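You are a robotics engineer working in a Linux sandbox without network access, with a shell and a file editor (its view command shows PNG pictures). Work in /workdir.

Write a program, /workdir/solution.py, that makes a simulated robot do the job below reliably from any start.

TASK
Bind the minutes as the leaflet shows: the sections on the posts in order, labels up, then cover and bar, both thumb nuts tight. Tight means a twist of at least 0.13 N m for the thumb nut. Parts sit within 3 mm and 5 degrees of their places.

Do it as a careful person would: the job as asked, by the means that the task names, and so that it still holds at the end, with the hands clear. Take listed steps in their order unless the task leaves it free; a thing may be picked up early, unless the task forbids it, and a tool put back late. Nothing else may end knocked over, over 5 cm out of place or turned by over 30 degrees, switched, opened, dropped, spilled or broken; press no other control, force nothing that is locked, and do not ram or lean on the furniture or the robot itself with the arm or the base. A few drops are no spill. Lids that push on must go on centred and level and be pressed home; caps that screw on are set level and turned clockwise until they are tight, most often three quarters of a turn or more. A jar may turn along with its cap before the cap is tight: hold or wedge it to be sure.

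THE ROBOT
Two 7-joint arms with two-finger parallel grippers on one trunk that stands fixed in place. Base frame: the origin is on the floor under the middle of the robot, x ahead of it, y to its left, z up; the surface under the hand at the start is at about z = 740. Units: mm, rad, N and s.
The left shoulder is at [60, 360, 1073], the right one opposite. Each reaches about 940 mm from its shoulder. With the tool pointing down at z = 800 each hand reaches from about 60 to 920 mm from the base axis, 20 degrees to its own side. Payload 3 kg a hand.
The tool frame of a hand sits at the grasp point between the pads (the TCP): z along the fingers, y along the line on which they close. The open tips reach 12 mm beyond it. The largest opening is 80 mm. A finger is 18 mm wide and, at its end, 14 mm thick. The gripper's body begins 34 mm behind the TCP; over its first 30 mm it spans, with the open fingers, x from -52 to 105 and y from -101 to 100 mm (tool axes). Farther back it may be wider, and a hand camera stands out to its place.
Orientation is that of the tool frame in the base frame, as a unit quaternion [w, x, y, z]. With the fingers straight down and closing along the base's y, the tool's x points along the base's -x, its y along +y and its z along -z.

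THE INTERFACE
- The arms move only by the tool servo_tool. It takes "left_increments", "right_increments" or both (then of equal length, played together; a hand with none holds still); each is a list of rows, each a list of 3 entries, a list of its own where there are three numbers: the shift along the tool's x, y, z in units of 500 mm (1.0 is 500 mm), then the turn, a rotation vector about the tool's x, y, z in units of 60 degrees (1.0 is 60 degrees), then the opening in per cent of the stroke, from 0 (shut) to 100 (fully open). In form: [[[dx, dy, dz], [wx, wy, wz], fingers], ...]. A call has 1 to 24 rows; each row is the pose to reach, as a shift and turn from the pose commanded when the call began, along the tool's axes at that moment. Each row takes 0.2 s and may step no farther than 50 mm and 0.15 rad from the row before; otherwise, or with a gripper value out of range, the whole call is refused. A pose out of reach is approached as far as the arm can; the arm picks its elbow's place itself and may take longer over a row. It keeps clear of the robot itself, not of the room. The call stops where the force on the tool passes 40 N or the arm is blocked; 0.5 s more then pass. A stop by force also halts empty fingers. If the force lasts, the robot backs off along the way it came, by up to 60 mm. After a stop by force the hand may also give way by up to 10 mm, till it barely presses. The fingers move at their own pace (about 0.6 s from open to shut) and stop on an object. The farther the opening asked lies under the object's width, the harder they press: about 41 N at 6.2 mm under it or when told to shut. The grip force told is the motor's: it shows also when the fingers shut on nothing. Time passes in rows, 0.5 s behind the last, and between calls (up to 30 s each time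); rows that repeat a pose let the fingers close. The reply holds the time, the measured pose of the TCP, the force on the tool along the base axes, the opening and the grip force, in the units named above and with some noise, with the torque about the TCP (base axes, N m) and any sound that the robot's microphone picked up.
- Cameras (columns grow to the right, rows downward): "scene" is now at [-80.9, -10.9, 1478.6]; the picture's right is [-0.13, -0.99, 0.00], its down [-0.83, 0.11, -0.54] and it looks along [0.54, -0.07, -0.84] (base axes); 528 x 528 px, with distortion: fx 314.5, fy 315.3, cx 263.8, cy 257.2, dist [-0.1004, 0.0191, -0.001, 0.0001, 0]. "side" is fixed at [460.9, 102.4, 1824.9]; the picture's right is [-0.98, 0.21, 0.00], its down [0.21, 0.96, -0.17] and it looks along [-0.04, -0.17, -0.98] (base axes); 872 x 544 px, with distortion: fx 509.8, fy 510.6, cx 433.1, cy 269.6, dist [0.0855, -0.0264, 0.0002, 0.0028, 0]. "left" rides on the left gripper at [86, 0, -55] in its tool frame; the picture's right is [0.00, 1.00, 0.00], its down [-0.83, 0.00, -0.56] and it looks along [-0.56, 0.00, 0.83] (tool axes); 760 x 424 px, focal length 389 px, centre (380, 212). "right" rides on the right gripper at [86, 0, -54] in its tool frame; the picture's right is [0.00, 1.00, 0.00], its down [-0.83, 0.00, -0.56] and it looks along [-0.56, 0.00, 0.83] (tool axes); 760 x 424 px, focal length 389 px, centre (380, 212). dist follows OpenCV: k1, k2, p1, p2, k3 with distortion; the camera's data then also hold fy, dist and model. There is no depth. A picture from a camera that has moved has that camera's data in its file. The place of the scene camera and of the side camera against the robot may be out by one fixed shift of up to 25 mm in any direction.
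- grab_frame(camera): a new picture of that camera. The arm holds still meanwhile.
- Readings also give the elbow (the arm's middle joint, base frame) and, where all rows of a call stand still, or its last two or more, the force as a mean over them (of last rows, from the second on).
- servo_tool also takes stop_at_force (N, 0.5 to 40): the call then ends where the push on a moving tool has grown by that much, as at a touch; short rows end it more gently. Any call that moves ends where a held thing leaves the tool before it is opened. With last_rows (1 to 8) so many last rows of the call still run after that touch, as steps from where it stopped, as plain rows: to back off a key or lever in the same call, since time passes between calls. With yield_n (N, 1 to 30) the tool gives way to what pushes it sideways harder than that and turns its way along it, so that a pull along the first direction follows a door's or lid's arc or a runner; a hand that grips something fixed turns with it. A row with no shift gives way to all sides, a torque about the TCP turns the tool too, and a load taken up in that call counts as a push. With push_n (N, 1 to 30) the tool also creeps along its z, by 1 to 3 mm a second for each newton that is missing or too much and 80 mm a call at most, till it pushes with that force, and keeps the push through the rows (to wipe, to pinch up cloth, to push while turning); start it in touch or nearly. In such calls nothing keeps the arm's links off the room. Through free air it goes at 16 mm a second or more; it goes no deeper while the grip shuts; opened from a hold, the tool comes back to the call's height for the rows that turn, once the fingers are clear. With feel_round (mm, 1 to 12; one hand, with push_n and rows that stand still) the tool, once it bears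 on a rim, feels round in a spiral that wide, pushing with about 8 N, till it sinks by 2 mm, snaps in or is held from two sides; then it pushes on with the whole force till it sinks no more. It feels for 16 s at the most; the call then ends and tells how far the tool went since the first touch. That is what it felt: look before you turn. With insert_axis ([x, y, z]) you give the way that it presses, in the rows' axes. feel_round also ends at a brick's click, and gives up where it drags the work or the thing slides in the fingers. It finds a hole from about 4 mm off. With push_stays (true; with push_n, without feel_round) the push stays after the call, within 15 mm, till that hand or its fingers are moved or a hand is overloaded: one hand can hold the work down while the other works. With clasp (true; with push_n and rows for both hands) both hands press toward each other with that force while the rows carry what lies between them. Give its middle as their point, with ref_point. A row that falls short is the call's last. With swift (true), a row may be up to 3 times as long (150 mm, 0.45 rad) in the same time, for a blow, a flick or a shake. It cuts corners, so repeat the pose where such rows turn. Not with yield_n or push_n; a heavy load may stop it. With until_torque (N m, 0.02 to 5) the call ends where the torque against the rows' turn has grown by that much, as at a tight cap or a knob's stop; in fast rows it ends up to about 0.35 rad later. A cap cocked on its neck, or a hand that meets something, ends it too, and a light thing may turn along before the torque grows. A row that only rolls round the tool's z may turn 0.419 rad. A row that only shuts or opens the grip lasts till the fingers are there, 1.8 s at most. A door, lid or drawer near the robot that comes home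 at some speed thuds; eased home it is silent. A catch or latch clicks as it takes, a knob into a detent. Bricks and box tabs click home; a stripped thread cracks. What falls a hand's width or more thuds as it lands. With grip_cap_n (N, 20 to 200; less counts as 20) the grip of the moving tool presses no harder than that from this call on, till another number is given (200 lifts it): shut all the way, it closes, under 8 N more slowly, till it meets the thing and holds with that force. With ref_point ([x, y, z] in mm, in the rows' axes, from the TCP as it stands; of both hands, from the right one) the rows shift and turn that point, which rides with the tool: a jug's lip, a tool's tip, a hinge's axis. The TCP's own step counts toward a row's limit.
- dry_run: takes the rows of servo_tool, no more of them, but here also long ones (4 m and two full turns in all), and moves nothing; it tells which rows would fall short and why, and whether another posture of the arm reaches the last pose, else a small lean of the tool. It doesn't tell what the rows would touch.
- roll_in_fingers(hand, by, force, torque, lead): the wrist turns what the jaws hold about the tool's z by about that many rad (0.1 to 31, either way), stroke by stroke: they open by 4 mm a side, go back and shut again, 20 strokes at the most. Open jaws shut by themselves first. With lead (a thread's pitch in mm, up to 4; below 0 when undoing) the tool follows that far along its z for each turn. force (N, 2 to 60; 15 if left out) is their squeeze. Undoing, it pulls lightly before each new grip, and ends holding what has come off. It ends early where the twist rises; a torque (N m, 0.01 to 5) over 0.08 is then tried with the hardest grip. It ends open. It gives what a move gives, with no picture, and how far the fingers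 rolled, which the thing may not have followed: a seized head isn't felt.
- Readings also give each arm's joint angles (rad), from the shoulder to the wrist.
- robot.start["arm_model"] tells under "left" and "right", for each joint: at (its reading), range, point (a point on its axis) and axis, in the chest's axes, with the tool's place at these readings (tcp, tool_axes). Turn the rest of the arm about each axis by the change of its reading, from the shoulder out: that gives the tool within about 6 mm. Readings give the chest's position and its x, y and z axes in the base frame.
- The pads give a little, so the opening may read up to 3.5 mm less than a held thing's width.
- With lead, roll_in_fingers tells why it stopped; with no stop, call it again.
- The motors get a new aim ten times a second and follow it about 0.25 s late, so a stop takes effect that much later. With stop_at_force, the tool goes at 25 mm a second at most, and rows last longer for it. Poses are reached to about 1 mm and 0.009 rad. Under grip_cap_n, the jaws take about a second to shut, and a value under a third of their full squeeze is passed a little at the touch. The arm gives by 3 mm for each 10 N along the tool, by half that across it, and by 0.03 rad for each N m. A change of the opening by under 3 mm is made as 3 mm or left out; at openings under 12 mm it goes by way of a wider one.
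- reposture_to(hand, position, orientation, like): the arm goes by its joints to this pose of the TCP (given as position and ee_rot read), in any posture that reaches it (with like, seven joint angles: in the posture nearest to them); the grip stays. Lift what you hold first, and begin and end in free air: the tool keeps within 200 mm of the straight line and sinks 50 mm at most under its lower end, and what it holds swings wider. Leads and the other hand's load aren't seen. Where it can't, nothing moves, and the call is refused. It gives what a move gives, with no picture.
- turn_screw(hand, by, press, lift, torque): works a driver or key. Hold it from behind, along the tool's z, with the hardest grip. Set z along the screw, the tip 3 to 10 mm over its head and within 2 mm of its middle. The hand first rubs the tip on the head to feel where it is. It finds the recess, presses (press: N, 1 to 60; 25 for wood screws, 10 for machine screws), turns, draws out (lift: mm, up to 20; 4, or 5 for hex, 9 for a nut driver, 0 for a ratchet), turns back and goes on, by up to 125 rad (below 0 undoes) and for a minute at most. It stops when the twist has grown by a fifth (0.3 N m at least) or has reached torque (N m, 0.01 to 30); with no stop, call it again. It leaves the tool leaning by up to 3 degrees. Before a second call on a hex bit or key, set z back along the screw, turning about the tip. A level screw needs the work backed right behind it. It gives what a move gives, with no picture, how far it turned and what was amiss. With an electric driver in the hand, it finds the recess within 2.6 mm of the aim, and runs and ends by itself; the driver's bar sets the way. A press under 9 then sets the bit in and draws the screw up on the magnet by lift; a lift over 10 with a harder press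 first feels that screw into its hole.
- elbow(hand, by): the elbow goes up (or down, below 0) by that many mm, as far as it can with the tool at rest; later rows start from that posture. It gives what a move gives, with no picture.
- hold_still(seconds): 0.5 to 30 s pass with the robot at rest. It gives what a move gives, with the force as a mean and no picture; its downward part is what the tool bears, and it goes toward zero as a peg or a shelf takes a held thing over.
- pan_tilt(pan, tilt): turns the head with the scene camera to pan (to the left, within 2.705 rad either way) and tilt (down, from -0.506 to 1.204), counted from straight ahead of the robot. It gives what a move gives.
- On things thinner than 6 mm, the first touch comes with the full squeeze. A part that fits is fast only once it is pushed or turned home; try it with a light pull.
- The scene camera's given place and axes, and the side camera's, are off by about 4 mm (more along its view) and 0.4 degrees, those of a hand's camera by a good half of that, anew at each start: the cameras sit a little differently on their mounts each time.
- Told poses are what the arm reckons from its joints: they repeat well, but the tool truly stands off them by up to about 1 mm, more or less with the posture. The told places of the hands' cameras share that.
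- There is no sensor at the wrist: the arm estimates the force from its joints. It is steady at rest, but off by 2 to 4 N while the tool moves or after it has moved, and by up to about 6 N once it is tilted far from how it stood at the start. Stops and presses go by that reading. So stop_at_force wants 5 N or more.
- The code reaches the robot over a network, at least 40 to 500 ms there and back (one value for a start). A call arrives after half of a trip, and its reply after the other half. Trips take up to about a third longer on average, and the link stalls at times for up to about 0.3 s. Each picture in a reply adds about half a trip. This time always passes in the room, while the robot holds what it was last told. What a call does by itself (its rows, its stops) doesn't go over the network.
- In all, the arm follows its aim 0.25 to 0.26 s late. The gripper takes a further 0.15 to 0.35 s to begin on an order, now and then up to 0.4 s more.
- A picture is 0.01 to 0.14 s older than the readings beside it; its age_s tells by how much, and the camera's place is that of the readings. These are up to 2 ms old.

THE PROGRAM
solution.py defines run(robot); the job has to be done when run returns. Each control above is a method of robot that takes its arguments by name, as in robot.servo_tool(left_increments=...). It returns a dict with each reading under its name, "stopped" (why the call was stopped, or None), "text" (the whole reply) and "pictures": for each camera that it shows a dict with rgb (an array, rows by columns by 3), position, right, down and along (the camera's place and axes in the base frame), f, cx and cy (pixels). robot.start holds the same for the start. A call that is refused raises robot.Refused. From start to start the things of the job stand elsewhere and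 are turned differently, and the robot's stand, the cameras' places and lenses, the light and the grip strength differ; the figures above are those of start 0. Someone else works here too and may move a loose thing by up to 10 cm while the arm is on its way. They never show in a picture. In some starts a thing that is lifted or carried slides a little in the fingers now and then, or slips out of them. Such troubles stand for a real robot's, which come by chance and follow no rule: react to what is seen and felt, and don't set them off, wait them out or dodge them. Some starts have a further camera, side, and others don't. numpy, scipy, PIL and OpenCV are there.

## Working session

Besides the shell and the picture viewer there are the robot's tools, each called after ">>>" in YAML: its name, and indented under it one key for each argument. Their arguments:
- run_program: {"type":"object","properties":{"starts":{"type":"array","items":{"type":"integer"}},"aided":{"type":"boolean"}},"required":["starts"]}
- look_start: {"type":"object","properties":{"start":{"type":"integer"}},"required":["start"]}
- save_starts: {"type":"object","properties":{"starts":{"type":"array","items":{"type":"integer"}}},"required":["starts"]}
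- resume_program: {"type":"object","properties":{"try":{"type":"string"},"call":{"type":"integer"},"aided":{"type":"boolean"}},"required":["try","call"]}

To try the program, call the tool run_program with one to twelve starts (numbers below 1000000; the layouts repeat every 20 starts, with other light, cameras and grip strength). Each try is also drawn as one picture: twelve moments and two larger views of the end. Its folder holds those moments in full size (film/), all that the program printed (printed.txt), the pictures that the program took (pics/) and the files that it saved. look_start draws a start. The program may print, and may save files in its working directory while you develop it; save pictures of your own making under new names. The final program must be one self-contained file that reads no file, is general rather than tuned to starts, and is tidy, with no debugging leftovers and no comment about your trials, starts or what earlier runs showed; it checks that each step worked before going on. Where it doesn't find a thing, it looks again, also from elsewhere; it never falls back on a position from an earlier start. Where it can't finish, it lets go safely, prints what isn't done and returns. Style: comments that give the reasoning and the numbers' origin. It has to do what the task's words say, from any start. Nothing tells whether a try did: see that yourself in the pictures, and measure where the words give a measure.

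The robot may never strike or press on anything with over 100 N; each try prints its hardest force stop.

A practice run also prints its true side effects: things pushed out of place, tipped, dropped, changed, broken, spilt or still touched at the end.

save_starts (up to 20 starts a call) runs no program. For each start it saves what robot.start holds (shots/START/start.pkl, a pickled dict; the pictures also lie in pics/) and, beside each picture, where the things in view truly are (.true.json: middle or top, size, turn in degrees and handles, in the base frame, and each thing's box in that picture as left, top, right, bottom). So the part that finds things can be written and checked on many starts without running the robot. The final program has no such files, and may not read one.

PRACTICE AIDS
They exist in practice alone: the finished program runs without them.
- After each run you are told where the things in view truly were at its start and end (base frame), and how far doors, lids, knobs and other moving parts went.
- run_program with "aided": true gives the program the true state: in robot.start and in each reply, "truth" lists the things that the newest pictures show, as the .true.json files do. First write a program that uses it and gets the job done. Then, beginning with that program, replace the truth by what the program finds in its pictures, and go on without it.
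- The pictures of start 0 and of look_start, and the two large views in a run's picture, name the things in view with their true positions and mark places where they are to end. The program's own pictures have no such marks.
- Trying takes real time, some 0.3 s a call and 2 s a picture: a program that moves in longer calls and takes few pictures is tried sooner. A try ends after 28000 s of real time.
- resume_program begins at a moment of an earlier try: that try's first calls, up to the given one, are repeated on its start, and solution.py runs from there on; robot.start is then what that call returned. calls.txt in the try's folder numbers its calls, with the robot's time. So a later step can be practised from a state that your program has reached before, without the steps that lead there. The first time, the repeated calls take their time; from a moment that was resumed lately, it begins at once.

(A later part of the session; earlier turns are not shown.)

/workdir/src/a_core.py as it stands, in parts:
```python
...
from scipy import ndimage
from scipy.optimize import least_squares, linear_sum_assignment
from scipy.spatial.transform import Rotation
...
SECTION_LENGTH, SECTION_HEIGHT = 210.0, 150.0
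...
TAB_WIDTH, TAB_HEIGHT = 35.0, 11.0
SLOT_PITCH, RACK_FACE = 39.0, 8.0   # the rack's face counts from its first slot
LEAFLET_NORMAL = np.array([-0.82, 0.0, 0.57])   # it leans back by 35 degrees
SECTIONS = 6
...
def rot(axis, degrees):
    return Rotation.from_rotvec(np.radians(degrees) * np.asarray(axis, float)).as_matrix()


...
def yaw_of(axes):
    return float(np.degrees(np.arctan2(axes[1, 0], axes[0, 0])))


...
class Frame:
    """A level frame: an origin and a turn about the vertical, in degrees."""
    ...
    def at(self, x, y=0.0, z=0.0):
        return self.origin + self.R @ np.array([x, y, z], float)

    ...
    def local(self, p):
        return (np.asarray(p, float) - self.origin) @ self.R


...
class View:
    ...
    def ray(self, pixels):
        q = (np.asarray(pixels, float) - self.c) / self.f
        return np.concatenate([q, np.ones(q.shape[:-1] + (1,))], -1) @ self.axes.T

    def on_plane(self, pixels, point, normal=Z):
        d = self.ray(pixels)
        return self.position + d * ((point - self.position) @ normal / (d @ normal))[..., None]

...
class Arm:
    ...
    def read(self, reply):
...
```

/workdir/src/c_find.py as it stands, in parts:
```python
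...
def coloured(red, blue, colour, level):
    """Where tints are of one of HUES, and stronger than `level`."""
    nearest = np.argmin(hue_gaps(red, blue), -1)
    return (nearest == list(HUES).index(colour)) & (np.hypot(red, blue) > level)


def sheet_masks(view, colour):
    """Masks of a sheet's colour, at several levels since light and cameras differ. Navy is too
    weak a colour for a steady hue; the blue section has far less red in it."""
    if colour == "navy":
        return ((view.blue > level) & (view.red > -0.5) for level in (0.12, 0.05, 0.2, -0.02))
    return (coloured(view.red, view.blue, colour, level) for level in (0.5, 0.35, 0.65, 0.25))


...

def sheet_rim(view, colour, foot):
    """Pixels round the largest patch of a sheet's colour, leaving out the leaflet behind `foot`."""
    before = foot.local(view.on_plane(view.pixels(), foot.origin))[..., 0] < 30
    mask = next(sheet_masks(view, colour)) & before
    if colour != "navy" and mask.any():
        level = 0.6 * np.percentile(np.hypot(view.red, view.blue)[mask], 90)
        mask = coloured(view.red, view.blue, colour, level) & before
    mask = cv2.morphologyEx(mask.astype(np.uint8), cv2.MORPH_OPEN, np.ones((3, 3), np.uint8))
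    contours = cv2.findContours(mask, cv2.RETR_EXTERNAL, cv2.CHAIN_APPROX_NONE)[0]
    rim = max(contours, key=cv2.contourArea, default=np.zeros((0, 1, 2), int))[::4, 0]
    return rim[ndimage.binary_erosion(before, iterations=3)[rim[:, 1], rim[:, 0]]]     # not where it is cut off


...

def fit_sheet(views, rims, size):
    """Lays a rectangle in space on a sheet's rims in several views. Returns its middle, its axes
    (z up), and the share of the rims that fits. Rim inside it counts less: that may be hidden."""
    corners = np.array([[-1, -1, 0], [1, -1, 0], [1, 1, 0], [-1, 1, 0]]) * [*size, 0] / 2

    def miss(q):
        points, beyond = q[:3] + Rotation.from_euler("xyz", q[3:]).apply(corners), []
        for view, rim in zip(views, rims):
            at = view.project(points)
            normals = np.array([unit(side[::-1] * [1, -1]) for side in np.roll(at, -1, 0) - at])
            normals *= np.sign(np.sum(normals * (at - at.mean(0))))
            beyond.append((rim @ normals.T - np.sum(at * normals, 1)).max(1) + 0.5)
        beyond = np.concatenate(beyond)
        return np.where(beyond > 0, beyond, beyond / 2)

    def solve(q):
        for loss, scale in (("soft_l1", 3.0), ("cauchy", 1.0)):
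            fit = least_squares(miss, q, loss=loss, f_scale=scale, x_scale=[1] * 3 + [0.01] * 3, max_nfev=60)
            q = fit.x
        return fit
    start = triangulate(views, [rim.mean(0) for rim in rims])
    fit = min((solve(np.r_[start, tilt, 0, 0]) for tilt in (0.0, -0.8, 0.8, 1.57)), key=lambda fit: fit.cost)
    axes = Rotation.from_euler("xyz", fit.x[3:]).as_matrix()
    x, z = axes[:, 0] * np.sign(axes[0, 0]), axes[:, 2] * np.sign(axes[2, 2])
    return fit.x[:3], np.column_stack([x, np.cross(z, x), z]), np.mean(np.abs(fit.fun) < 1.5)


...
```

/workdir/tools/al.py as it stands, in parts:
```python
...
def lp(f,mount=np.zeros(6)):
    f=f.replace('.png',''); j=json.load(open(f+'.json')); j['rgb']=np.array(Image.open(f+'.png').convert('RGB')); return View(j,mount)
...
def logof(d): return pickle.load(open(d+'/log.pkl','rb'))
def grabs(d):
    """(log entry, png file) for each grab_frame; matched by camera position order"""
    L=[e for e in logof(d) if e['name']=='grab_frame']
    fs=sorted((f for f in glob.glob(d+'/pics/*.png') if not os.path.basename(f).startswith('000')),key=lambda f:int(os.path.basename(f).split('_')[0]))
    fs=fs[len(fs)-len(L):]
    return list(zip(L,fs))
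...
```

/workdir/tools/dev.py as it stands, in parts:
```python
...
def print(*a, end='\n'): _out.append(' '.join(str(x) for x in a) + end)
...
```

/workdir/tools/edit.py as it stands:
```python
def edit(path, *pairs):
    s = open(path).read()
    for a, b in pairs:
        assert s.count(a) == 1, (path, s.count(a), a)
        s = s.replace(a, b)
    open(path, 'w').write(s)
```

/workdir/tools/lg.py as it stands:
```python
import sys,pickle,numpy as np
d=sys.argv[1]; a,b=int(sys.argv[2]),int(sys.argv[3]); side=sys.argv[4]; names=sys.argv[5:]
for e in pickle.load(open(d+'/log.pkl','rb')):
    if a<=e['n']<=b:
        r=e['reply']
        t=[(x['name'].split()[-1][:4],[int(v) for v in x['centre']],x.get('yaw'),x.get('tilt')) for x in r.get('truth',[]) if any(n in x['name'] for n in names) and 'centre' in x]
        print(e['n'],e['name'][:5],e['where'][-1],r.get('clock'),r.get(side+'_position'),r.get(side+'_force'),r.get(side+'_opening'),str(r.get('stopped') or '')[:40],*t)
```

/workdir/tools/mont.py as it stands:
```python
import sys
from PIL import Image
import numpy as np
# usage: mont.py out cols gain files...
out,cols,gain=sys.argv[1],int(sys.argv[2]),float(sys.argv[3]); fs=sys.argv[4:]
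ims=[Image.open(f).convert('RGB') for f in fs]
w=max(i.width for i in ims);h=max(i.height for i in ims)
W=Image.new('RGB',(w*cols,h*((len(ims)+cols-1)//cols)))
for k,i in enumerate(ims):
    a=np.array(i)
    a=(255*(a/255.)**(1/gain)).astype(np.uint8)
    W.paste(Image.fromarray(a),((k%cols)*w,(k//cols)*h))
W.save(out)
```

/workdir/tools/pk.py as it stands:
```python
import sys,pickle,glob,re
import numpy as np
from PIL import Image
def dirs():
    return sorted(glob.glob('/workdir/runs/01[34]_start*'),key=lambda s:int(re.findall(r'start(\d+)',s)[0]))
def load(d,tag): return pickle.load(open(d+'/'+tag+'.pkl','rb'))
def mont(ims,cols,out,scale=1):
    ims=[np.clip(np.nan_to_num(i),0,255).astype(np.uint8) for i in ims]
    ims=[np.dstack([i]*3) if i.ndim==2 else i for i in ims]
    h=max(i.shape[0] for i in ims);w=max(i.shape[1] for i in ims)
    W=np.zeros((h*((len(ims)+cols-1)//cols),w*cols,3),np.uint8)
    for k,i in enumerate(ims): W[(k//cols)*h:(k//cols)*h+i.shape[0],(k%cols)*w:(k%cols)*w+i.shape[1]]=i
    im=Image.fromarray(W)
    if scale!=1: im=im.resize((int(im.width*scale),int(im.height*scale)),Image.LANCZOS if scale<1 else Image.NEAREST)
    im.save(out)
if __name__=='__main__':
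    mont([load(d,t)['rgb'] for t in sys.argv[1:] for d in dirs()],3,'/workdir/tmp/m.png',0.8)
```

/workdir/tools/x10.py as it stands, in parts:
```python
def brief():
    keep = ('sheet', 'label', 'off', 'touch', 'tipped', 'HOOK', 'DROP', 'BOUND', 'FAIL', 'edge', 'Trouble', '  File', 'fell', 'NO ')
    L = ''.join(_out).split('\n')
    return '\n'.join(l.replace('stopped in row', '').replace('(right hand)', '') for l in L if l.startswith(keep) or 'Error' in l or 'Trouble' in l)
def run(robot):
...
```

View /workdir/tmp/m.png

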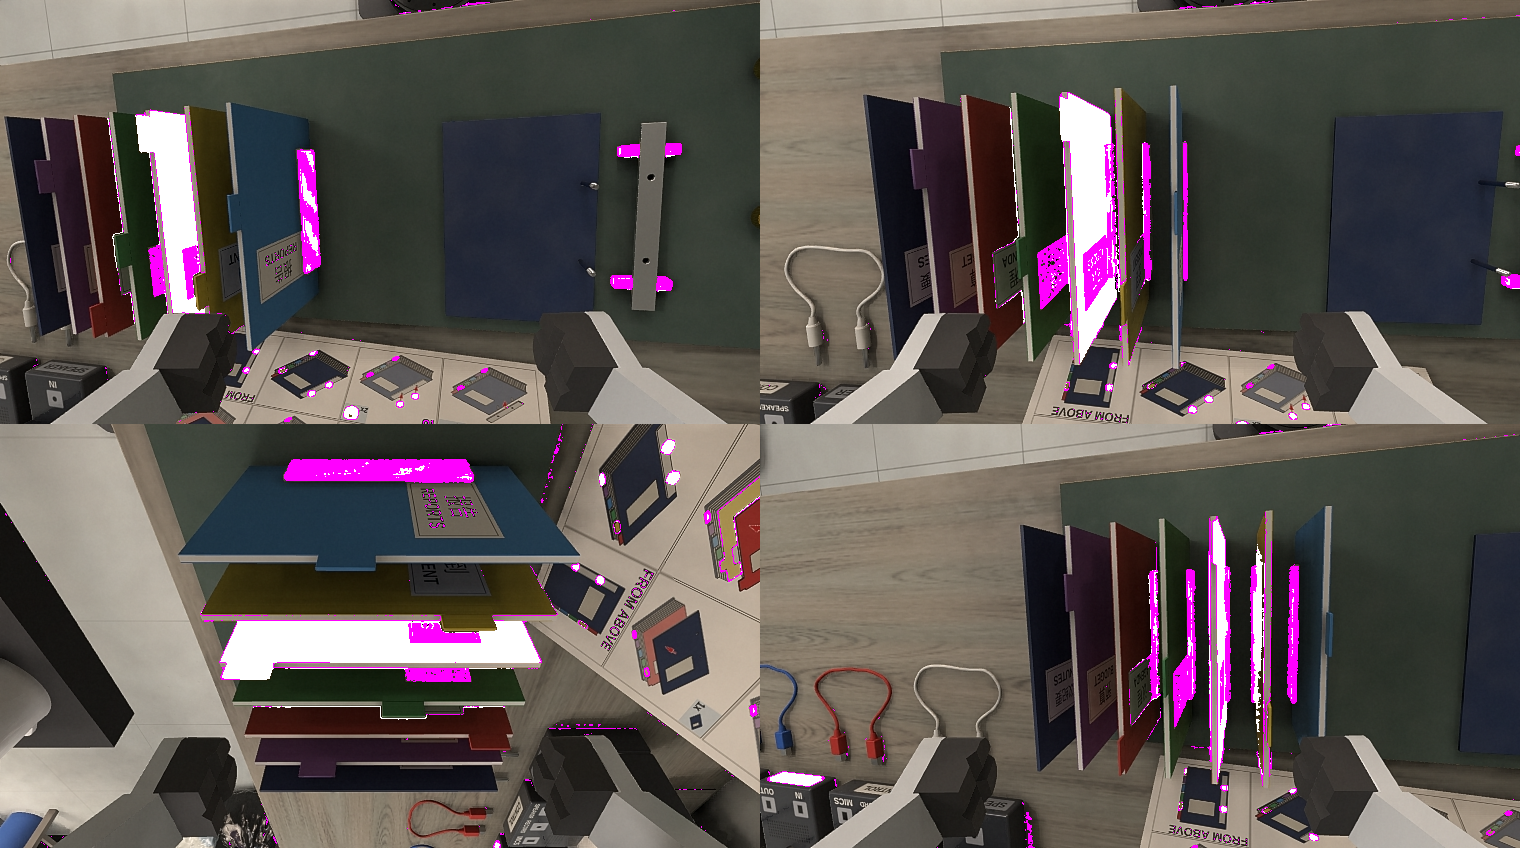

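```bash
cd /workdir && echo 409; grep -v "^posts\|^calib\|^rim\|^holes\|^flat" runs/076_start409/out.txt | sed -n '5,80p' | cut -c1-150 | sed 's/stopped in row//; s/(right hand)//; s/(left hand)//'; python tools/lg.py runs/076_start409 198 206 right | cut -c1-150; python tools/lg.py runs/076_start409 258 265 left | cut -c1-150
```

```text
409
level 15.633938439832036
nut [-0.45 -1.41  0.  ] 0.67
nut grip 22.8 [-0.21  0.37  1.9 ] 32.8
!! 28 lift_to  4 : the held thing left the tool; the commanded pose is now the  []
DROPPED
nut [-0.64 -1.59  0.  ] 0.67
ways [(np.float64(0.946), 751, [0.0, 0.0, 1.0]), (np.float64(0.943), 748, [-0.0, -0.0, -1.0])] 0.946
righting -25 -75 [ 73.65  62.69 -41.99]
rack [ 607.5  -192.08  898.29] 0.1088664986190371 [1. 5. 7. 4. 3. 7.] [-18.  48. -86.  16.  80. -52.]
--- orange
edge [-0. -1.  0.] 0.82
!! 68 carry  8 : the held thing left the tool; the commanded pose is now the ['heard: thud']
saved drop_69 clock 116.4
sheet 3 [ 16.69 207.36   8.28] [ 1.   -0.01 -0.  ] [0.   0.02 1.  ] 0.9
label up False
off [ 0.4 59.2 -0.3]
!! 82 drag  5 : the force on the tool changed by as much as was asked; the c []
sheet 3 [ 15.84 149.15   9.07] [1.   0.01 0.  ] [-0.   -0.07  1.  ] 0.88
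label up False
off [-0.2  1.   1. ]
sheet 3 [17.31 88.62  9.69] [ 1.    0.01 -0.01] [ 0.01 -0.04  1.  ] 0.91
label up False
off [-0.2  3.6 -0. ]
down [0.1  7.74 1.29] [-3.1 -2.3  7.8] (np.float64(4.741418638284962), 35) (np.float64(1.136400755316152), 15)
!! 118 tip_up  9 : the force on the tool changed by as much as was asked; the  []
touch  9 : [-0.1  -5.86  1.69] [0.  1.4 1. ]
tipped 4.9 [-0.1  1.   1. ]
--- purple
edge [-0.  -2.5  0. ] 0.81
--- blue
edge [0.  0.5 0. ] 0.75
--- green
edge [ 0.  -1.5  0. ] 0.8
!! 203 carry  3 : the held thing left the tool; the commanded pose is now the ['heard: thud']
saved drop_204 clock 360.4
sheet 2 [-135.4   -78.24  104.25] [ 0.18  0.54 -0.82] [-0.88  0.46  0.11] 0.8
label up False
sheet 2 [-109.     -7.47  132.72] [ 0.11  0.09 -0.99] [ 0.98 -0.17  0.09] 0.54
sheet 3 [-128.14  -51.77   75.44] [ 0.07  0.04 -1.  ] [ 0.85 -0.52  0.04] 0.51
sheet 3 [-128.14  -51.77   75.44] [ 0.07  0.04 -1.  ] [ 0.85 -0.52  0.04] 0.51
sheet tab [-14. -37. 158.] 0.9489889705882353
label up True
!! 246 carry  4 : the held thing left the tool; the commanded pose is now the []
sheet 2 [ -0.59 -30.27 174.3 ] [ 0.98 -0.11 -0.13] [ 0.02 -0.67  0.74] 0.6
sheet 3 [ -0.5  -28.75 178.79] [ 0.99 -0.12 -0.12] [ 0.01 -0.68  0.73] 0.55
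sheet 4 [-15.65 -25.26 182.55] [ 1.   -0.05 -0.06] [ 0.01 -0.68  0.73] 0.53
sheet tab [ 50. -54. 158.] 0.8099006204044118
label up False
off [-15.6  59.7  -3.1]
FAILED at call 264 ~~~~~~~~~~~^^^^^^^^^^^^^^^^^^^^^^^^^^^^^^^^^^^^^^^^^^^^^^^^^^^^^^^^^^^^^^^^^^^^^^^^^^^^^^^^^^
  File "solution.py", line 233, in travel
    raise Trouble(f"the {self.side} hand did not get to {np.round(p)}: {stopped}")
<run_path>.Trouble: the left hand did not get to [ 640. -220.  961.]: fell short

saved end clock 481.1
198 grab_ look_from None None None None 
199 servo pinch 351.5 [590.3, -308.0, 932.6] [-0.7, 0.0, 0.0] 22.0 
200 servo pinch 354.1 [589.7, -307.5, 888.7] [-1.2, 1.6, 1.1] 22.0 
201 servo grip 355.9 [590.5, -307.6, 888.8] [-1.1, 2.2, 1.6] 4.9 
202 servo lift_to 358.1 [590.3, -308.7, 1073.2] [0.0, 0.3, -1.1] 4.9 
203 servo carry 359.3 [590.8, -205.3, 1073.8] [-0.3, 0.3, 0.8] 0.0 stopped in row 3 (right hand): the held 
204 hold_ save 360.4 [590.6, -205.1, 1073.7] [-0.8, 0.5, 1.0] 0.0 
205 servo release 362.1 [590.6, -205.1, 1073.7] [-0.8, 0.6, 0.9] 22.0 
206 servo park 365.4 [419.5, -567.1, 1119.8] [-0.4, 0.1, 1.4] 22.0 
258 servo look_from 470.0 [605.5, -182.8, 1113.5] [1.4, -1.9, -1.3] 79.8 
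259 servo look_from 470.9 [604.4, -182.5, 1113.3] [1.9, 0.3, -0.5] 79.8 
260 grab_ look_from None None None None 
261 servo mend 475.6 [622.8, 136.1, 890.1] [0.3, -0.8, -0.1] 79.8 
262 grab_ mend None None None None 
263 servo drag 479.2 [637.0, -197.6, 961.5] [0.7, 0.4, 1.5] 79.8 
264 servo drag 480.0 [636.5, -198.3, 960.9] [-0.3, -1.7, 1.2] 79.8 
265 hold_ save 481.1 [636.7, -198.2, 960.9] [-0.4, -1.7, 1.2] 79.8 
```

```bash
cd /workdir && echo 410; sed -n '/--- purple/,/--- blue/p' runs/076_start410/out.txt | grep -v "^rim" | head -50 | cut -c1-150 | sed 's/stopped in row//; s/(right hand)//; s/(left hand)//'
```

```text
410
--- purple
posts [ 0.  -0.1 -0.1] -0.02 [0.65, 0.74]
edge [-0. -3.  0.] 0.82
!! 79 hook  5 : the arm was blocked (forearm on something outside); the com []
holes [-6.6 -9.6 18.4] [-6.6 -1.4 -1.6] 12.25 0.17 [ 0.7  1.4 -2.7]
HOOK FAILED
posts [0.2 0.3 0.7] -0.14 [0.68, 0.76]
!! 89 hook  4 : the arm was blocked (forearm on something outside); the com []
holes [ -2.  -25.9   4.4] [ -2.4 -17.8 -15.6] 14.05 0.3 [ 1.   0.8 -2.4]
HOOK FAILED
posts [0.  0.6 0.5] -0.07 [0.67, 0.72]
!! 99 hook  4 : the arm was blocked (forearm on something outside); the com []
holes [  0.4 -33.5 -10.2] [ -0.3 -25.5 -30.2] 6.09 0.17 [ 0.7  0.8 -2.8]
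HOOK FAILED
posts [0.  0.5 0.5] 0.01 [0.67, 0.74]
!! 105 thread  13 : the arm was blocked (forearm on something outside); the co []
!! 107 lower  4 : the arm was blocked (forearm on something outside); the com []
saved drop_109 clock 187.8
sheet 3 [ 10.27 201.88  14.11] [ 1.   -0.08 -0.01] [0.01 0.02 1.  ] 0.88
label up True
posts [0.2 0.4 0.5] 0.18 [0.71, 0.67]
off [ -3.2 -15.3  -3.5]
!! 121 drag  4 : the force on the tool changed by as much as was asked; the c []
sheet 3 [ 12.49 211.61  13.61] [ 1.   -0.09  0.  ] [-0.    0.02  1.  ] 0.89
label up True
posts [-0.3  1.   0.9] 0.21 [0.72, 0.65]
off [-1.2 -5.6 -4.1]
down [ 0.2  -9.36  0.71] [-2.1  1.2  6.8] (np.float64(17.076923076923077), 35) (4.0, 15)
!! 140 tip_up  3 : the force on the tool changed by as much as was asked; the  []
touch  3 : [ 0.6  -7.76  1.01] [-1.1  0.6  1.9]
!! 141 tip_up  3 : the force on the tool changed by as much as was asked; the  []
touch  3 : [ 0.4  -6.36  0.91] [-0.7  1.2  0.9]
!! 142 tip_up  3 : the force on the tool changed by as much as was asked; the  []
touch  3 : [ 0.1  -5.06  0.81] [-1.4  0.7  1.3]
tipped 80.0 [-1.4  1.2  0.4]
sheet 3 [ 12.5  211.7   13.31] [ 1.   -0.09  0.01] [-0.01  0.02  1.  ] 0.88
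label up True
posts [0.3 0.4 0.3] -0.26 [0.69, 0.68]
off [-1.  -5.8 -3.9]
down [ 0.44 -8.06  0.71] [-1.3  1.5  5.4] (np.float64(17.076923076923077), 35) (4.0, 15)
!! 167 tip_up  3 : the force on the tool changed by as much as was asked; the  []
touch  3 : [ 0.64 -6.06  0.61] [-0.3  1.2  2.1]
!! 168 tip_up  3 : the force on the tool changed by as much as was asked; the  []
touch  3 : [ 0.54 -4.56  1.11] [1.  1.5 2.4]
!! 169 tip_up  3 : the force on the tool changed by as much as was asked; the  []
touch  3 : [ 0.74 -2.96  1.21] [1.3 1.8 2. ]
tipped 79.8 [ 0.   1.4 -1.8]
sheet 3 [ 12.56 211.68  13.68] [ 1.   -0.09  0.  ] [-0.    0.02  1.  ] 0.87
label up True
posts [0.1 0.1 0.2] -0.11 [0.7, 0.66]
```

```bash
cd /workdir && python - <<'E'
import sys; sys.path.insert(0,'tools')
from al import *
G=grabs('runs/076_start409')
print([(e['n'],f[-13:]) for e,f in G if e['n']>200])
E
python tools/lg.py runs/076_start409 215 247 right | grep -v grab_ | cut -c1-120
```

```text
[(208, '/245_left.png'), (210, '/247_left.png'), (213, '/250_left.png'), (215, '/253_left.png'), (225, '/264_left.png'), (227, '/266_left.png'), (230, '/269_left.png'), (233, '/272_left.png'), (236, '/275_left.png'), (238, '/278_left.png'), (244, '/284_left.png'), (250, '/291_left.png'), (252, '/293_left.png'), (255, '/296_left.png'), (257, '/298_left.png'), (260, '/301_left.png'), (262, '/304_left.png')]
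216 servo park 386.1 [420.0, -566.7, 1120.0] [0.1, 0.1, 0.7] 22.0 
217 servo pinch 389.5 [510.3, -202.5, 952.5] [0.5, -0.2, 1.3] 39.9 
218 servo pinch 392.1 [509.7, -202.2, 908.8] [0.3, 0.8, 1.3] 39.9 
219 servo grip 393.9 [509.7, -202.2, 908.8] [0.3, 0.8, 1.3] 0.0 
220 servo release 395.6 [509.7, -202.2, 908.8] [0.3, 0.8, 1.3] 39.9 
221 servo pinch 396.6 [509.5, -202.3, 958.2] [0.4, 1.9, -1.2] 39.9 
222 servo release 397.8 [509.4, -202.2, 958.1] [0.2, 1.9, -0.8] 39.9 
223 servo park 401.8 [419.9, -567.0, 1119.7] [0.5, -0.2, 1.4] 39.9 
224 servo look_from 405.8 [420.0, -566.6, 1119.7] [-0.1, -0.9, 0.6] 39.9 
226 servo look_from 410.7 [419.7, -566.8, 1119.8] [0.3, -0.4, 1.1] 39.9 
228 servo look_from 412.6 [419.8, -566.8, 1119.7] [-0.5, -0.2, -0.4] 39.9 
229 servo look_from 413.4 [419.7, -566.7, 1119.9] [-0.1, 0.0, 0.2] 39.9 
231 servo look_from 415.0 [419.7, -566.8, 1119.7] [0.0, 0.0, 0.9] 39.9 
232 servo look_from 418.2 [419.7, -566.7, 1119.8] [-0.8, 0.1, 1.9] 39.9 
234 servo look_from 420.6 [419.5, -567.0, 1119.8] [0.3, 0.4, 1.7] 39.9 
235 servo look_from 421.4 [419.8, -566.7, 1119.8] [0.3, 0.3, 1.7] 39.9 
237 servo mend 426.1 [419.7, -567.1, 1119.8] [0.3, -0.5, 1.6] 39.9 
239 servo park 431.1 [419.9, -567.0, 1119.7] [0.3, -0.8, 0.2] 39.9 
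240 servo pinch 434.3 [593.8, -229.2, 956.1] [-0.2, -0.3, 0.9] 39.9 
241 servo pinch 436.9 [593.4, -229.4, 912.5] [-0.2, -1.0, 1.6] 39.9 
242 servo grip 438.9 [593.5, -229.8, 912.8] [0.0, -2.6, 2.4] 1.8 
243 servo look_from 443.0 [593.4, -229.3, 912.8] [-1.2, -2.7, 3.9] 1.8 
245 servo lift_to 444.5 [593.7, -229.0, 971.1] [-0.5, 0.5, -1.3] 1.8 
246 servo carry 445.8 [623.6, -105.0, 972.1] [1.0, -0.1, 1.8] 0.0 stopped in row 4 (right hand): the held 
247 servo release 447.4 [623.4, -104.9, 971.7] [0.8, 0.3, 2.2] 22.0 
```

```bash
cd /workdir && python tools/mont.py tmp/m.png 2 1.3 runs/076_start409/pics/{245,247,250,272,293,298}_left.png
```

```text
(no output)
```

View /workdir/tmp/m.png

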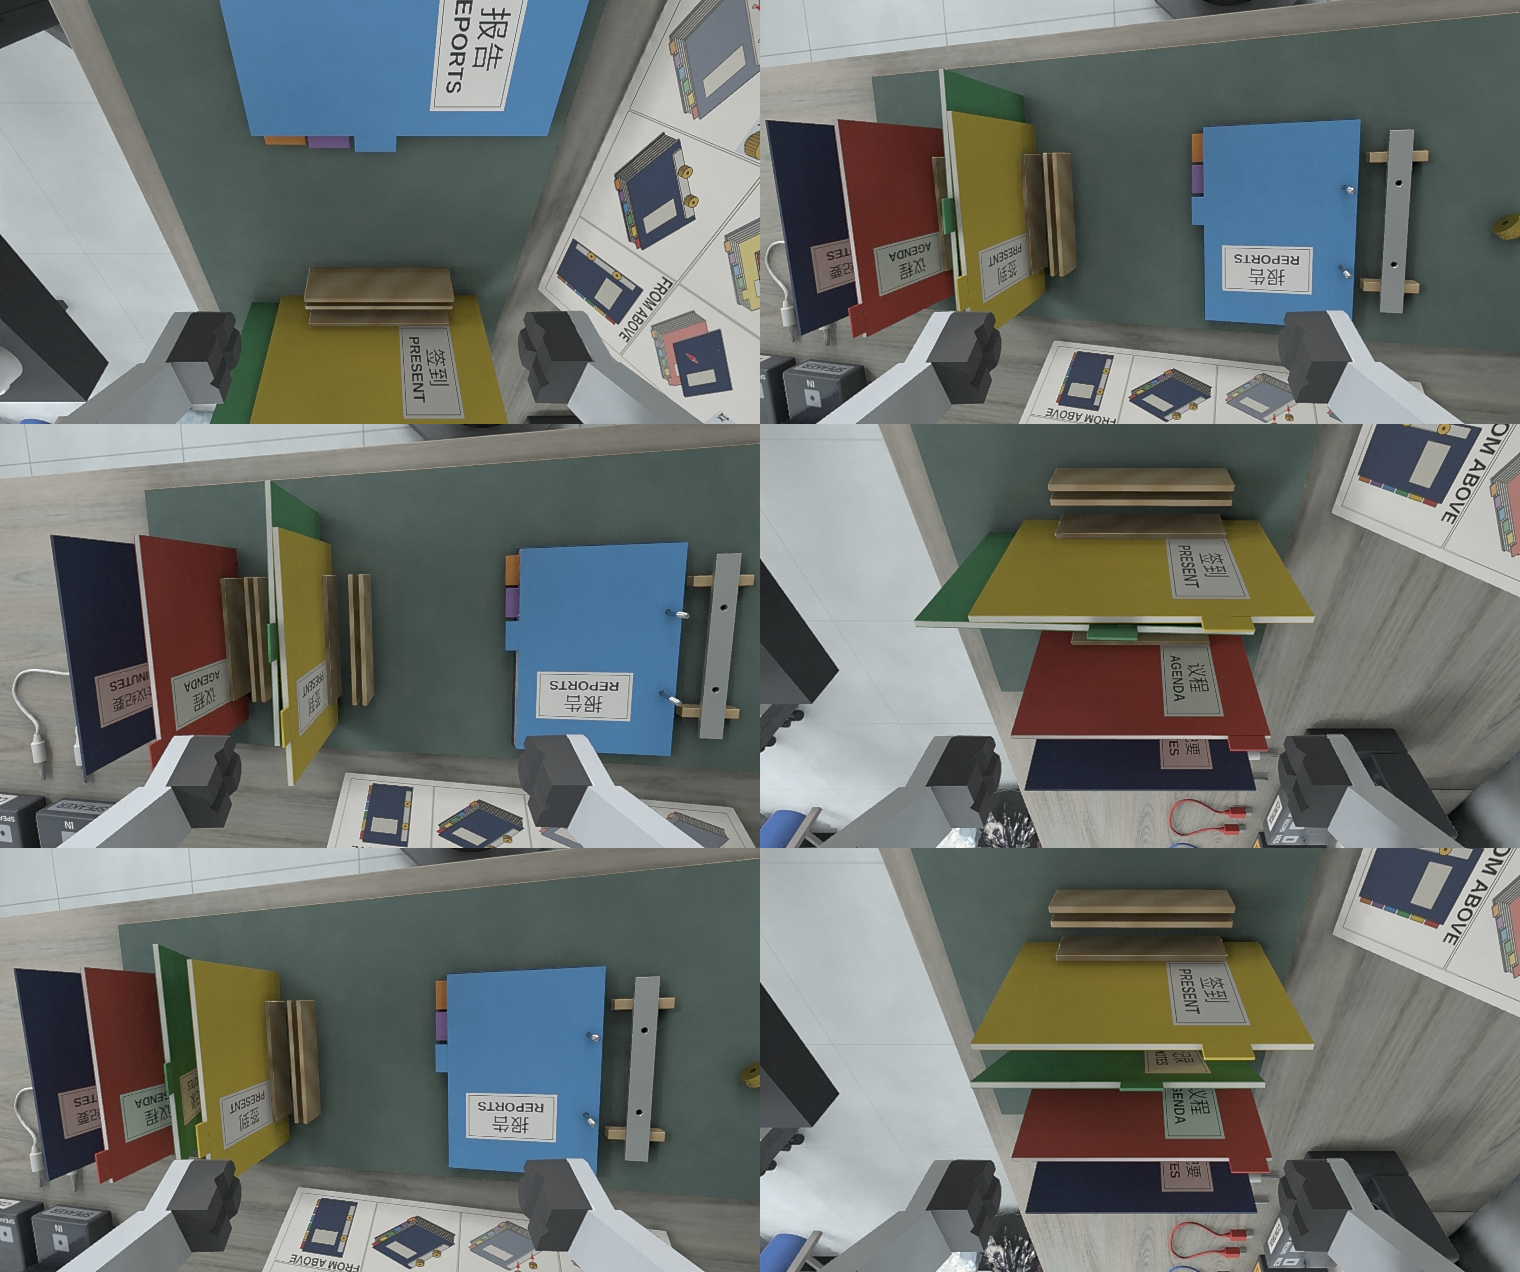

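```bash
cd /workdir/tools && cat > t32.py <<'E'
from al import *
n=0
for d in sorted(glob.glob('/workdir/runs/0[1-9]*')):
    if not os.path.exists(d+'/log.pkl'): continue
    try: L=logof(d)
    except Exception: continue
    if not any('find_binder' in e['where'] for e in L[:4]): continue
    n+=1; out=[]
    for i,e in enumerate(L):
        s=e['reply'].get('stopped') or ''
        if 'left the tool' in s:
            side='right' if 'right hand' in s else 'left'
            j=max(k for k in range(i) if 'grip' in L[k]['where'] or k==0)
            p=np.array(e['reply'][side+'_position']); p0=np.array(L[j]['reply'].get(side+'_position',p))
            out.append(f"{side[0]}:{e['where'][-1]} dy{p[1]-p0[1]:.0f} dz{p[2]-p0[2]:.0f}")
    if out: print(d[-12:],out)
print(n)
E
python t32.py; cd ..; python - <<'E'
import pickle
for e in pickle.load(open('runs/076_start410/log.pkl','rb')):
    r=e['reply']
    if 44<=e['n']<=84 and 'right_elbow' in r and e['where'][-1] in('hook','carry','raise_elbow','lower','pinch','lift_to'): print(e['n'],e['where'][-1],r['right_position'],r['right_elbow'],r['right_joint angles'],(r['stopped'] or '')[:60])
E
```

```text
s/028_start7 ['r:hook dy253 dz185']
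s/028_start8 ['r:hook dy193 dz185']
031_start109 ['l:pick_nut dy0 dz71', 'l:pick_nut dy-0 dz63']
061_start300 ['l:lay_bar dy-129 dz59']
076_start401 ['r:lift_to dy-1 dz77']
076_start404 ['r:lift_to dy0 dz108', 'l:lift_to dy0 dz53']
076_start405 ['l:lift_to dy-0 dz70']
076_start409 ['l:lift_to dy-0 dz53', 'r:carry dy227 dz59', 'r:carry dy102 dz185', 'r:carry dy125 dz59']
38
47 pinch [407.8, -120.5, 933.9] [72.8, -312.9, 1395.8] [0.017, -0.171, 0.602, 2.634, 0.162, 0.656, 0.482] 
48 pinch [407.8, -120.9, 889.8] [117.1, -313.0, 1391.0] [-0.01, -0.033, 0.618, 2.656, 0.044, 0.513, 0.567] 
50 lift_to [408.0, -120.7, 1075.3] [-12.0, -321.1, 1389.1] [0.037, -0.443, 0.524, 2.454, 0.244, 1.091, 0.401] 
51 carry [423.3, 107.3, 948.9] [214.0, -269.8, 1346.1] [0.216, 0.365, 0.731, 2.028, -0.323, 0.864, 1.14] 
52 hook [423.2, 108.0, 939.9] [330.0, -404.9, 1251.2] [-0.457, 0.895, 1.26, 2.449, -0.056, -0.194, 0.469] 
53 raise_elbow [423.2, 108.2, 939.6] [329.9, -404.2, 1251.9] [-0.454, 0.892, 1.26, 2.449, -0.047, -0.192, 0.466] 
54 hook [423.0, 145.4, 894.9] [353.1, -359.1, 1217.8] [-0.255, 0.984, 1.122, 2.332, -0.044, -0.26, 0.429] 
56 hook [422.6, 154.0, 878.6] [360.1, -352.1, 1202.0] [-0.218, 1.035, 1.094, 2.295, -0.056, -0.262, 0.41] 
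58 hook [423.6, 153.9, 878.1] [360.0, -350.1, 1202.9] [-0.213, 1.031, 1.089, 2.295, -0.052, -0.271, 0.412] 
60 hook [422.1, 151.8, 870.7] [363.0, -351.8, 1194.8] [-0.215, 1.058, 1.08, 2.297, -0.068, -0.284, 0.396] 
63 lower [422.4, 150.5, 796.5] [319.1, -254.0, 1242.0] [0.192, 0.827, 0.726, 2.18, 0.136, -0.133, 0.497] 
64 lower [421.2, 137.6, 800.6] [319.9, -264.9, 1246.8] [0.145, 0.812, 0.75, 2.224, 0.127, -0.143, 0.489] 
65 lower [419.1, -76.0, 1071.9] [-0.1, -277.0, 1383.0] [-0.278, -0.419, 0.874, 2.342, 0.356, 1.112, 0.41] 
72 pinch [409.3, -243.6, 934.1] [21.9, -293.0, 1390.1] [-0.307, -0.375, 0.689, 2.789, 0.374, 0.684, 0.052] 
73 pinch [409.2, -243.7, 890.0] [71.0, -303.9, 1395.2] [-0.36, -0.22, 0.747, 2.817, 0.304, 0.508, 0.108] 
75 lift_to [408.1, -243.1, 1074.5] [-62.2, -280.1, 1365.1] [-0.281, -0.665, 0.548, 2.599, 0.356, 1.157, 0.019] 
76 carry [421.1, 105.8, 948.8] [245.0, -295.0, 1333.9] [-0.024, 0.471, 1.0, 2.028, -0.513, 0.908, 1.271] 
77 hook [421.6, 107.0, 939.9] [329.1, -400.1, 1253.8] [-0.428, 0.857, 1.14, 2.423, -0.562, -0.208, 0.942] 
78 raise_elbow [422.2, 106.4, 938.4] [301.0, -315.0, 1288.8] [-0.009, 0.627, 0.606, 2.175, -1.47, -0.497, 2.021] 
79 hook [424.3, 125.5, 923.4] [324.1, -331.0, 1263.0] [-0.106, 0.75, 0.756, 2.175, -1.354, -0.37, 1.82] stopped in row 5 (right hand): the arm was blocked (forearm 
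```

```bash
cd /workdir/tools && cat > t33.py <<'E'
from al import *
for d in sorted(glob.glob('/workdir/runs/0[5-9]*')):
    if not os.path.exists(d+'/log.pkl'): continue
    L=logof(d)
    if not any('find_binder' in e['where'] for e in L[:4]): continue
    out=[]; 
    for i,e in enumerate(L):
        if e['name']=='elbow' and 'hook' in e['where']:
            a=L[i-1]['reply']; b=e['reply']; c=[x['reply'] for x in L[i+1:i+9] if x['name']=='servo_tool' and x['where'][-1]=='hook'][-1]
            out.append('%.1f>%.1f>%.1f/%.1f%s'%(a['right_joint angles'][4],b['right_joint angles'][4],c['right_joint angles'][4],c['right_joint angles'][5],'!' if 'blocked' in (c['stopped'] or '') else ''))
    if out: print(d[-3:],np.round(b['right_position'][:2]),' '.join(out[:7]))
E
python t33.py; cd ..; python - <<'E'
import pickle
s=pickle.load(open('shots/0/start.pkl','rb'))
m=s['arm_model']['right']
print(m)
E
```

```text
300 [422. -40.] 1.6>1.7>1.8/0.7 1.7>1.7>1.8/0.6 1.6>1.6>1.8/0.6 1.7>1.7>1.9/0.6 1.7>1.7>1.8/0.6 1.7>1.7>1.8/0.6 1.7>1.7>1.8/0.6
305 [572.  61.] 0.4>1.3>1.4/0.5 1.3>1.4>1.5/0.6 1.4>1.4>1.5/0.6 1.4>1.4>1.5/0.6 1.4>1.4>1.5/0.5 1.4>1.4>1.4/0.5 1.3>1.4>1.5/0.6
310 [422. 113.] -0.1>1.7>1.9/0.2 1.7>1.8>2.0/0.4 1.7>1.7>1.9/0.4 1.8>1.8>2.0/0.4 1.7>1.8>1.9/0.4 1.7>1.8>2.0/0.5 1.8>1.8>2.0/0.5
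311 [470. 113.] -0.0>1.6>1.7/0.3 1.6>1.7>1.8/0.5 1.6>1.6>1.7/0.4 1.7>1.7>1.8/0.4 1.6>1.6>1.7/0.4 1.6>1.6>1.7/0.3 1.5>1.6>1.7/0.3
315 [621.  64.] 0.2>1.2>1.2/0.5 1.2>1.3>1.3/0.6 1.3>1.3>1.4/0.6 1.2>1.2>1.3/0.6 1.3>1.3>1.4/0.6 1.2>1.2>1.3/0.6 1.2>1.2>1.3/0.5
318 [470. 108.] 0.2>1.6>1.7/0.5 1.6>1.6>1.8/0.4 1.6>1.6>1.7/0.4 1.7>1.7>1.9/0.5 1.6>1.6>1.8/0.4 1.6>1.7>1.8/0.4 1.6>1.7>1.8/0.4
400 [421. -42.] 1.6>1.6>1.8/0.6 1.7>1.7>1.8/0.6 1.6>1.6>1.8/0.6 1.7>1.7>1.9/0.6 1.7>1.7>1.8/0.6 1.7>1.7>1.8/0.5 1.7>1.7>1.8/0.6
402 [571. -38.] 0.8>1.3>1.3/0.6 1.3>1.4>1.5/0.7 1.3>1.3>1.4/0.7 1.4>1.4>1.5/0.7 1.3>1.3>1.4/0.7 1.3>1.3>1.4/0.6 1.3>1.3>1.4/0.6
403 [420.  12.] 1.7>1.7>1.9/0.4 1.7>1.7>1.9/0.4 0.8>1.6>1.8/0.3 1.8>1.8>1.9/0.3 1.8>1.8>2.1/1.0 1.8>1.8>2.0/0.9 1.8>1.8>2.0/0.9
404 [520. -37.] 1.1>1.4>1.5/0.6 1.4>1.4>1.5/0.6 1.4>1.4>1.4/0.5 1.5>1.5>1.6/0.5 1.4>1.4>1.5/0.5 1.4>1.5>1.6/0.6 1.4>1.4>1.5/0.6
405 [570.  60.] 0.2>1.4>1.6/0.7 1.5>1.5>1.6/0.6 1.4>1.4>1.5/0.6 1.5>1.5>1.6/0.6 1.4>1.4>1.5/0.6 1.4>1.4>1.5/0.5 1.4>1.4>1.4/0.5
406 [473. -90.] 1.5>1.5>1.6/0.6 1.5>1.5>1.6/0.6 1.4>1.4>1.5/0.6 1.5>1.5>1.6/0.6 1.5>1.5>1.6/0.6 1.5>1.5>1.6/0.6 1.5>1.5>1.6/0.5
407 [622. -37.] 0.6>1.2>1.2/0.6 1.2>1.2>1.3/0.6 1.2>1.2>1.2/0.6 1.2>1.2>1.3/0.6 1.1>1.3>1.3/0.7 1.3>1.3>1.3/0.7 1.2>1.2>1.3/0.7
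408 [624.  10.] 0.5>1.1>1.2/0.5 1.1>1.3>1.3/0.6 1.2>1.2>1.3/0.6 1.3>1.3>1.4/0.6 1.2>1.2>1.3/0.6 1.2>1.3>1.4/0.7 1.3>1.3>1.4/0.7
409 [638. -38.] 1.1>1.2>1.3/0.7 1.3>1.3>1.3/0.7 1.2>1.2>1.3/0.7
410 [420. 114.] -0.1>-0.0>-0.1/-0.3 -0.6>-1.5>-1.4/-0.4! -1.3>-1.5>-1.3/-0.4! -1.3>-1.4>-1.3/-0.4! 0.5>0.2>0.1/-0.3 -0.2>1.7>1.9/0.2 1.8>1.8>2.0/0.3
411 [471. 113.] -0.1>1.6>1.7/0.3 1.6>1.6>1.8/0.4 1.6>1.6>1.7/0.4 1.7>1.7>1.9/0.5 1.6>1.7>1.8/0.4 1.6>1.7>1.8/0.5 1.6>1.6>1.8/0.4
{'at': [-0.15219, -0.5147, 0.04904, 2.75046, 0.03019, 0.9053, -0.12566], 'range': [[-2.86234, 2.86234], [-1.72788, 1.72788], [-2.86234, 2.86234], [0.10472, 3.03687], [-2.86234, 2.86234], [-0.57596, 3.12414], [-3.64774, 2.07694]], 'point': [[60.0, -360.0, 0.0], [60.0, -360.0, 0.0], [-93.8, -336.4, 275.1], [-22.3, -343.3, 315.6], [328.2, -386.0, 143.5], [328.2, -386.0, 143.5], [415.5, -397.3, 36.5]], 'axis': [[0.0, 0.0, 1.0], [0.1516, 0.9884, 0.0], [-0.4866, 0.0746, 0.8704], [0.1093, 0.9937, -0.0241], [0.7803, -0.1008, -0.6172], [0.1279, 0.9918, -0.0003], [0.0002, -0.0003, -1.0]], 'slides': [False, False, False, False, False, False, False], 'tcp': [415.5, -397.3, -63.5], 'tool_axes': [[-1.0, 0.0027, -0.0002], [0.0027, 1.0, -0.0003], [0.0002, -0.0003, -1.0]]}
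```

View /workdir/runs/076_start410/film.png

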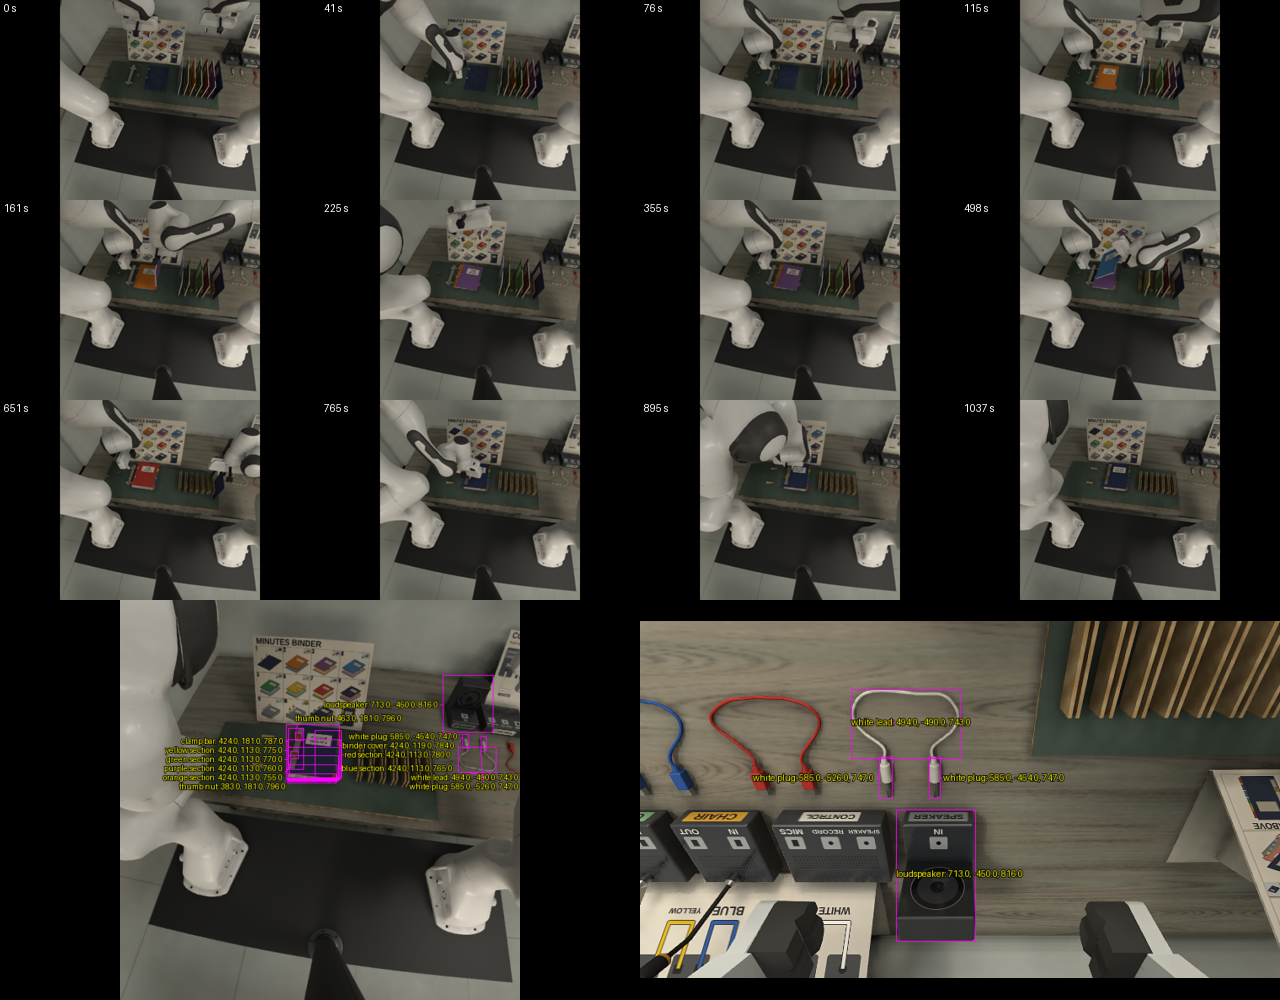

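```bash
cd /workdir && python - <<'E'
import sys; sys.path.insert(0,'/workdir/tools')
from edit import edit
import re
s=open('/workdir/src/c_find.py').read()
a=s.index('def sheet_rim('); b=s.index('def fit_sheet(')
new='''def sheet_mask(view, colour, foot):
    """Where a picture shows a sheet's colour, and its part that is clear of the leaflet behind `foot`."""
    clear = foot.local(view.on_plane(view.pixels(), foot.origin))[..., 0] < 30
    mask = next(sheet_masks(view, colour)) & clear
    if colour != "navy" and mask.any():             # the wooden rack is a pale orange, the board a pale green
        level = max(0.6 * np.percentile(np.hypot(view.red, view.blue)[mask], 90), 0.3)
        mask = coloured(view.red, view.blue, colour, level) & clear
    return cv2.morphologyEx(mask.astype(np.uint8), cv2.MORPH_OPEN, np.ones((3, 3), np.uint8)), clear


def sheet_rim(view, colour, foot):
    """Pixels round the largest patch of a sheet's colour, but not where the leaflet cuts it off."""
    mask, clear = sheet_mask(view, colour, foot)
    contours = cv2.findContours(mask, cv2.RETR_EXTERNAL, cv2.CHAIN_APPROX_NONE)[0]
    rim = max(contours, key=cv2.contourArea, default=np.zeros((0, 1, 2), int))[::4, 0]
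    return rim[ndimage.binary_erosion(clear, iterations=3)[rim[:, 1], rim[:, 0]]]


def fit_standing(views, masks, rack, others):
    """Lays a sheet that stands in the rack on its masks, as far as the rack's plates and the sheets
    at the ys `others` leave it in sight. Returns its middle, its axes and the overlap."""
    eyes, rays, seen = [], [], []
    for view, (mask, clear) in zip(views, masks):
        pixels = view.pixels()[::4, ::4][clear[::4, ::4]]
        # The open fingers fill the picture from row 300 down, 130 to 290 px from its middle.
        pixels = pixels[(pixels[:, 1] < 300) | (np.abs(np.abs(pixels[:, 0] - view.c[0]) - 210) > 80)]
        eyes += [rack.local(view.position)] * len(pixels)
        rays.append(view.ray(pixels) @ rack.R)
        seen.append(mask[pixels[:, 1], pixels[:, 0]] > 0)
    eyes, rays, seen = np.array(eyes), np.vstack(rays), np.concatenate(seen)

    def pose(x, foot, top, yaw, height=SECTION_HEIGHT):
        axes = rot(Z, yaw) @ rot(X, np.degrees(np.arccos(np.clip((top - foot) / height, -1, 1))))
        return np.array([x, foot, 0]) + height / 2 * axes[:, 1], axes

    def depth(middle, axes, length=SECTION_LENGTH, height=SECTION_HEIGHT):
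        start, way = (eyes - middle) @ axes, rays @ axes
        t = -start[:, 2] / np.where(way[:, 2] == 0, 1e-9, way[:, 2])
        x, y = (np.abs(start[:, k] + t * way[:, k]) for k in (0, 1))
        return np.where((t > 0) & (x < length / 2) & (y < height / 2), t, np.inf)

    def miss(q):
        drawn = depth(*pose(*q)) < hidden
        return -np.sum(drawn & seen) / max(np.sum(drawn | seen), 500)
    plates = [side - k * SLOT_PITCH for k in range(SECTIONS + 1) for side in (-RACK_FACE, RACK_FACE)]
    hidden = np.min([depth(*pose(0, y, y, 0, RACK_PLATE[1]), *RACK_PLATE) for y in plates]
                    + [depth(*pose(0, y + side, y + side, 0)) for y in others for side in (-2.5, 2.5)], 0)
    # Feet in every slot and between the slots; leans of up to 35 degrees.
    starts = sorted(((0, foot, foot + lean, 0) for foot in SLOT_PITCH / 2 * np.arange(-2 * SECTIONS - 1, 3)
                     for lean in range(-84, 85, 12)), key=miss)
    fit = min((minimize(miss, q, method="Nelder-Mead",
                        options=dict(initial_simplex=q + np.vstack([np.zeros(4), np.diag([25, 10, 8, 4])]),
                                     xatol=0.5, fatol=0.002)) for q in starts[:3]), key=lambda fit: fit.fun)
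    middle, axes = pose(*fit.x)
    return rack.at(*middle), rack.R @ axes, -fit.fun


'''
s=s[:a]+new+s[b:]
open('/workdir/src/c_find.py','w').write(s)
edit('/workdir/src/a_core.py',
("from scipy.optimize import least_squares, linear_sum_assignment","from scipy.optimize import least_squares, linear_sum_assignment, minimize"),
("SLOT_PITCH, RACK_FACE = 39.0, 8.0   # the rack's face counts from its first slot\n",
 "SLOT_PITCH, RACK_FACE = 39.0, 8.0   # from a slot's middle to the outer faces of its two plates\nRACK_PLATE = (120.0, 40.0)\n"),
)
E
cd tools && cat > t34.py <<'E'
from al import *
import time
for d,ns,col,others in (('076_start401',('070','073','075','078'),'orange',None),('076_start409',('247','250','269','272','275'),'green',None),('076_start409',('293','296','298','301'),'green',None)):
    st=pickle.load(open(f'/workdir/runs/{d}/end.pkl','rb'))
    rack=Frame(*st['rack'][1:]); home=Frame(*st['home'][1:]); foot=Frame(home.at(140,0,-50),home.yaw)
    others=[rack.local(v[0][1])[1] for c,v in st['slots'].items() if c!=col]
    views=[lp(f'/workdir/runs/{d}/pics/{n}_left',st['arms'][0][3]) for n in ns]
    t=time.time(); m,A,o=fit_standing(views,[sheet_mask(v,col,foot) for v in views],rack,others)
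    print(rack.local(m),m,rack.local(m+75*A[:,1]),rack.local(m-75*A[:,1]),yaw_of(A),o,time.time()-t,np.round(others))
E
python t34.py
```

```text
[ -0.93 -72.15  74.99] [ 559.49 -166.94  823.88] [ -0.94 -71.03 149.98] [ -0.93 -73.28   0.  ] 0.6388776970428884 0.7194791101465002 0.6765954494476318 [   0.  -39. -117. -156. -196. -234.]
[-35.8  -45.32  74.88] [ 571.79 -237.46  823.17] [-35.75 -41.09 149.76] [-35.84 -49.54   0.  ] -0.46483577173753265 0.6247600767754319 0.9189457893371582 [ -38. -154. -234.]
[ -13.51 -108.7    67.78] [ 594.2  -300.8   816.07] [-13.49 -76.6  135.56] [ -13.53 -140.81    0.  ] 0.07120090815818417 0.6868512110726643 0.6729209423065186 [ -38. -154. -234.]
```

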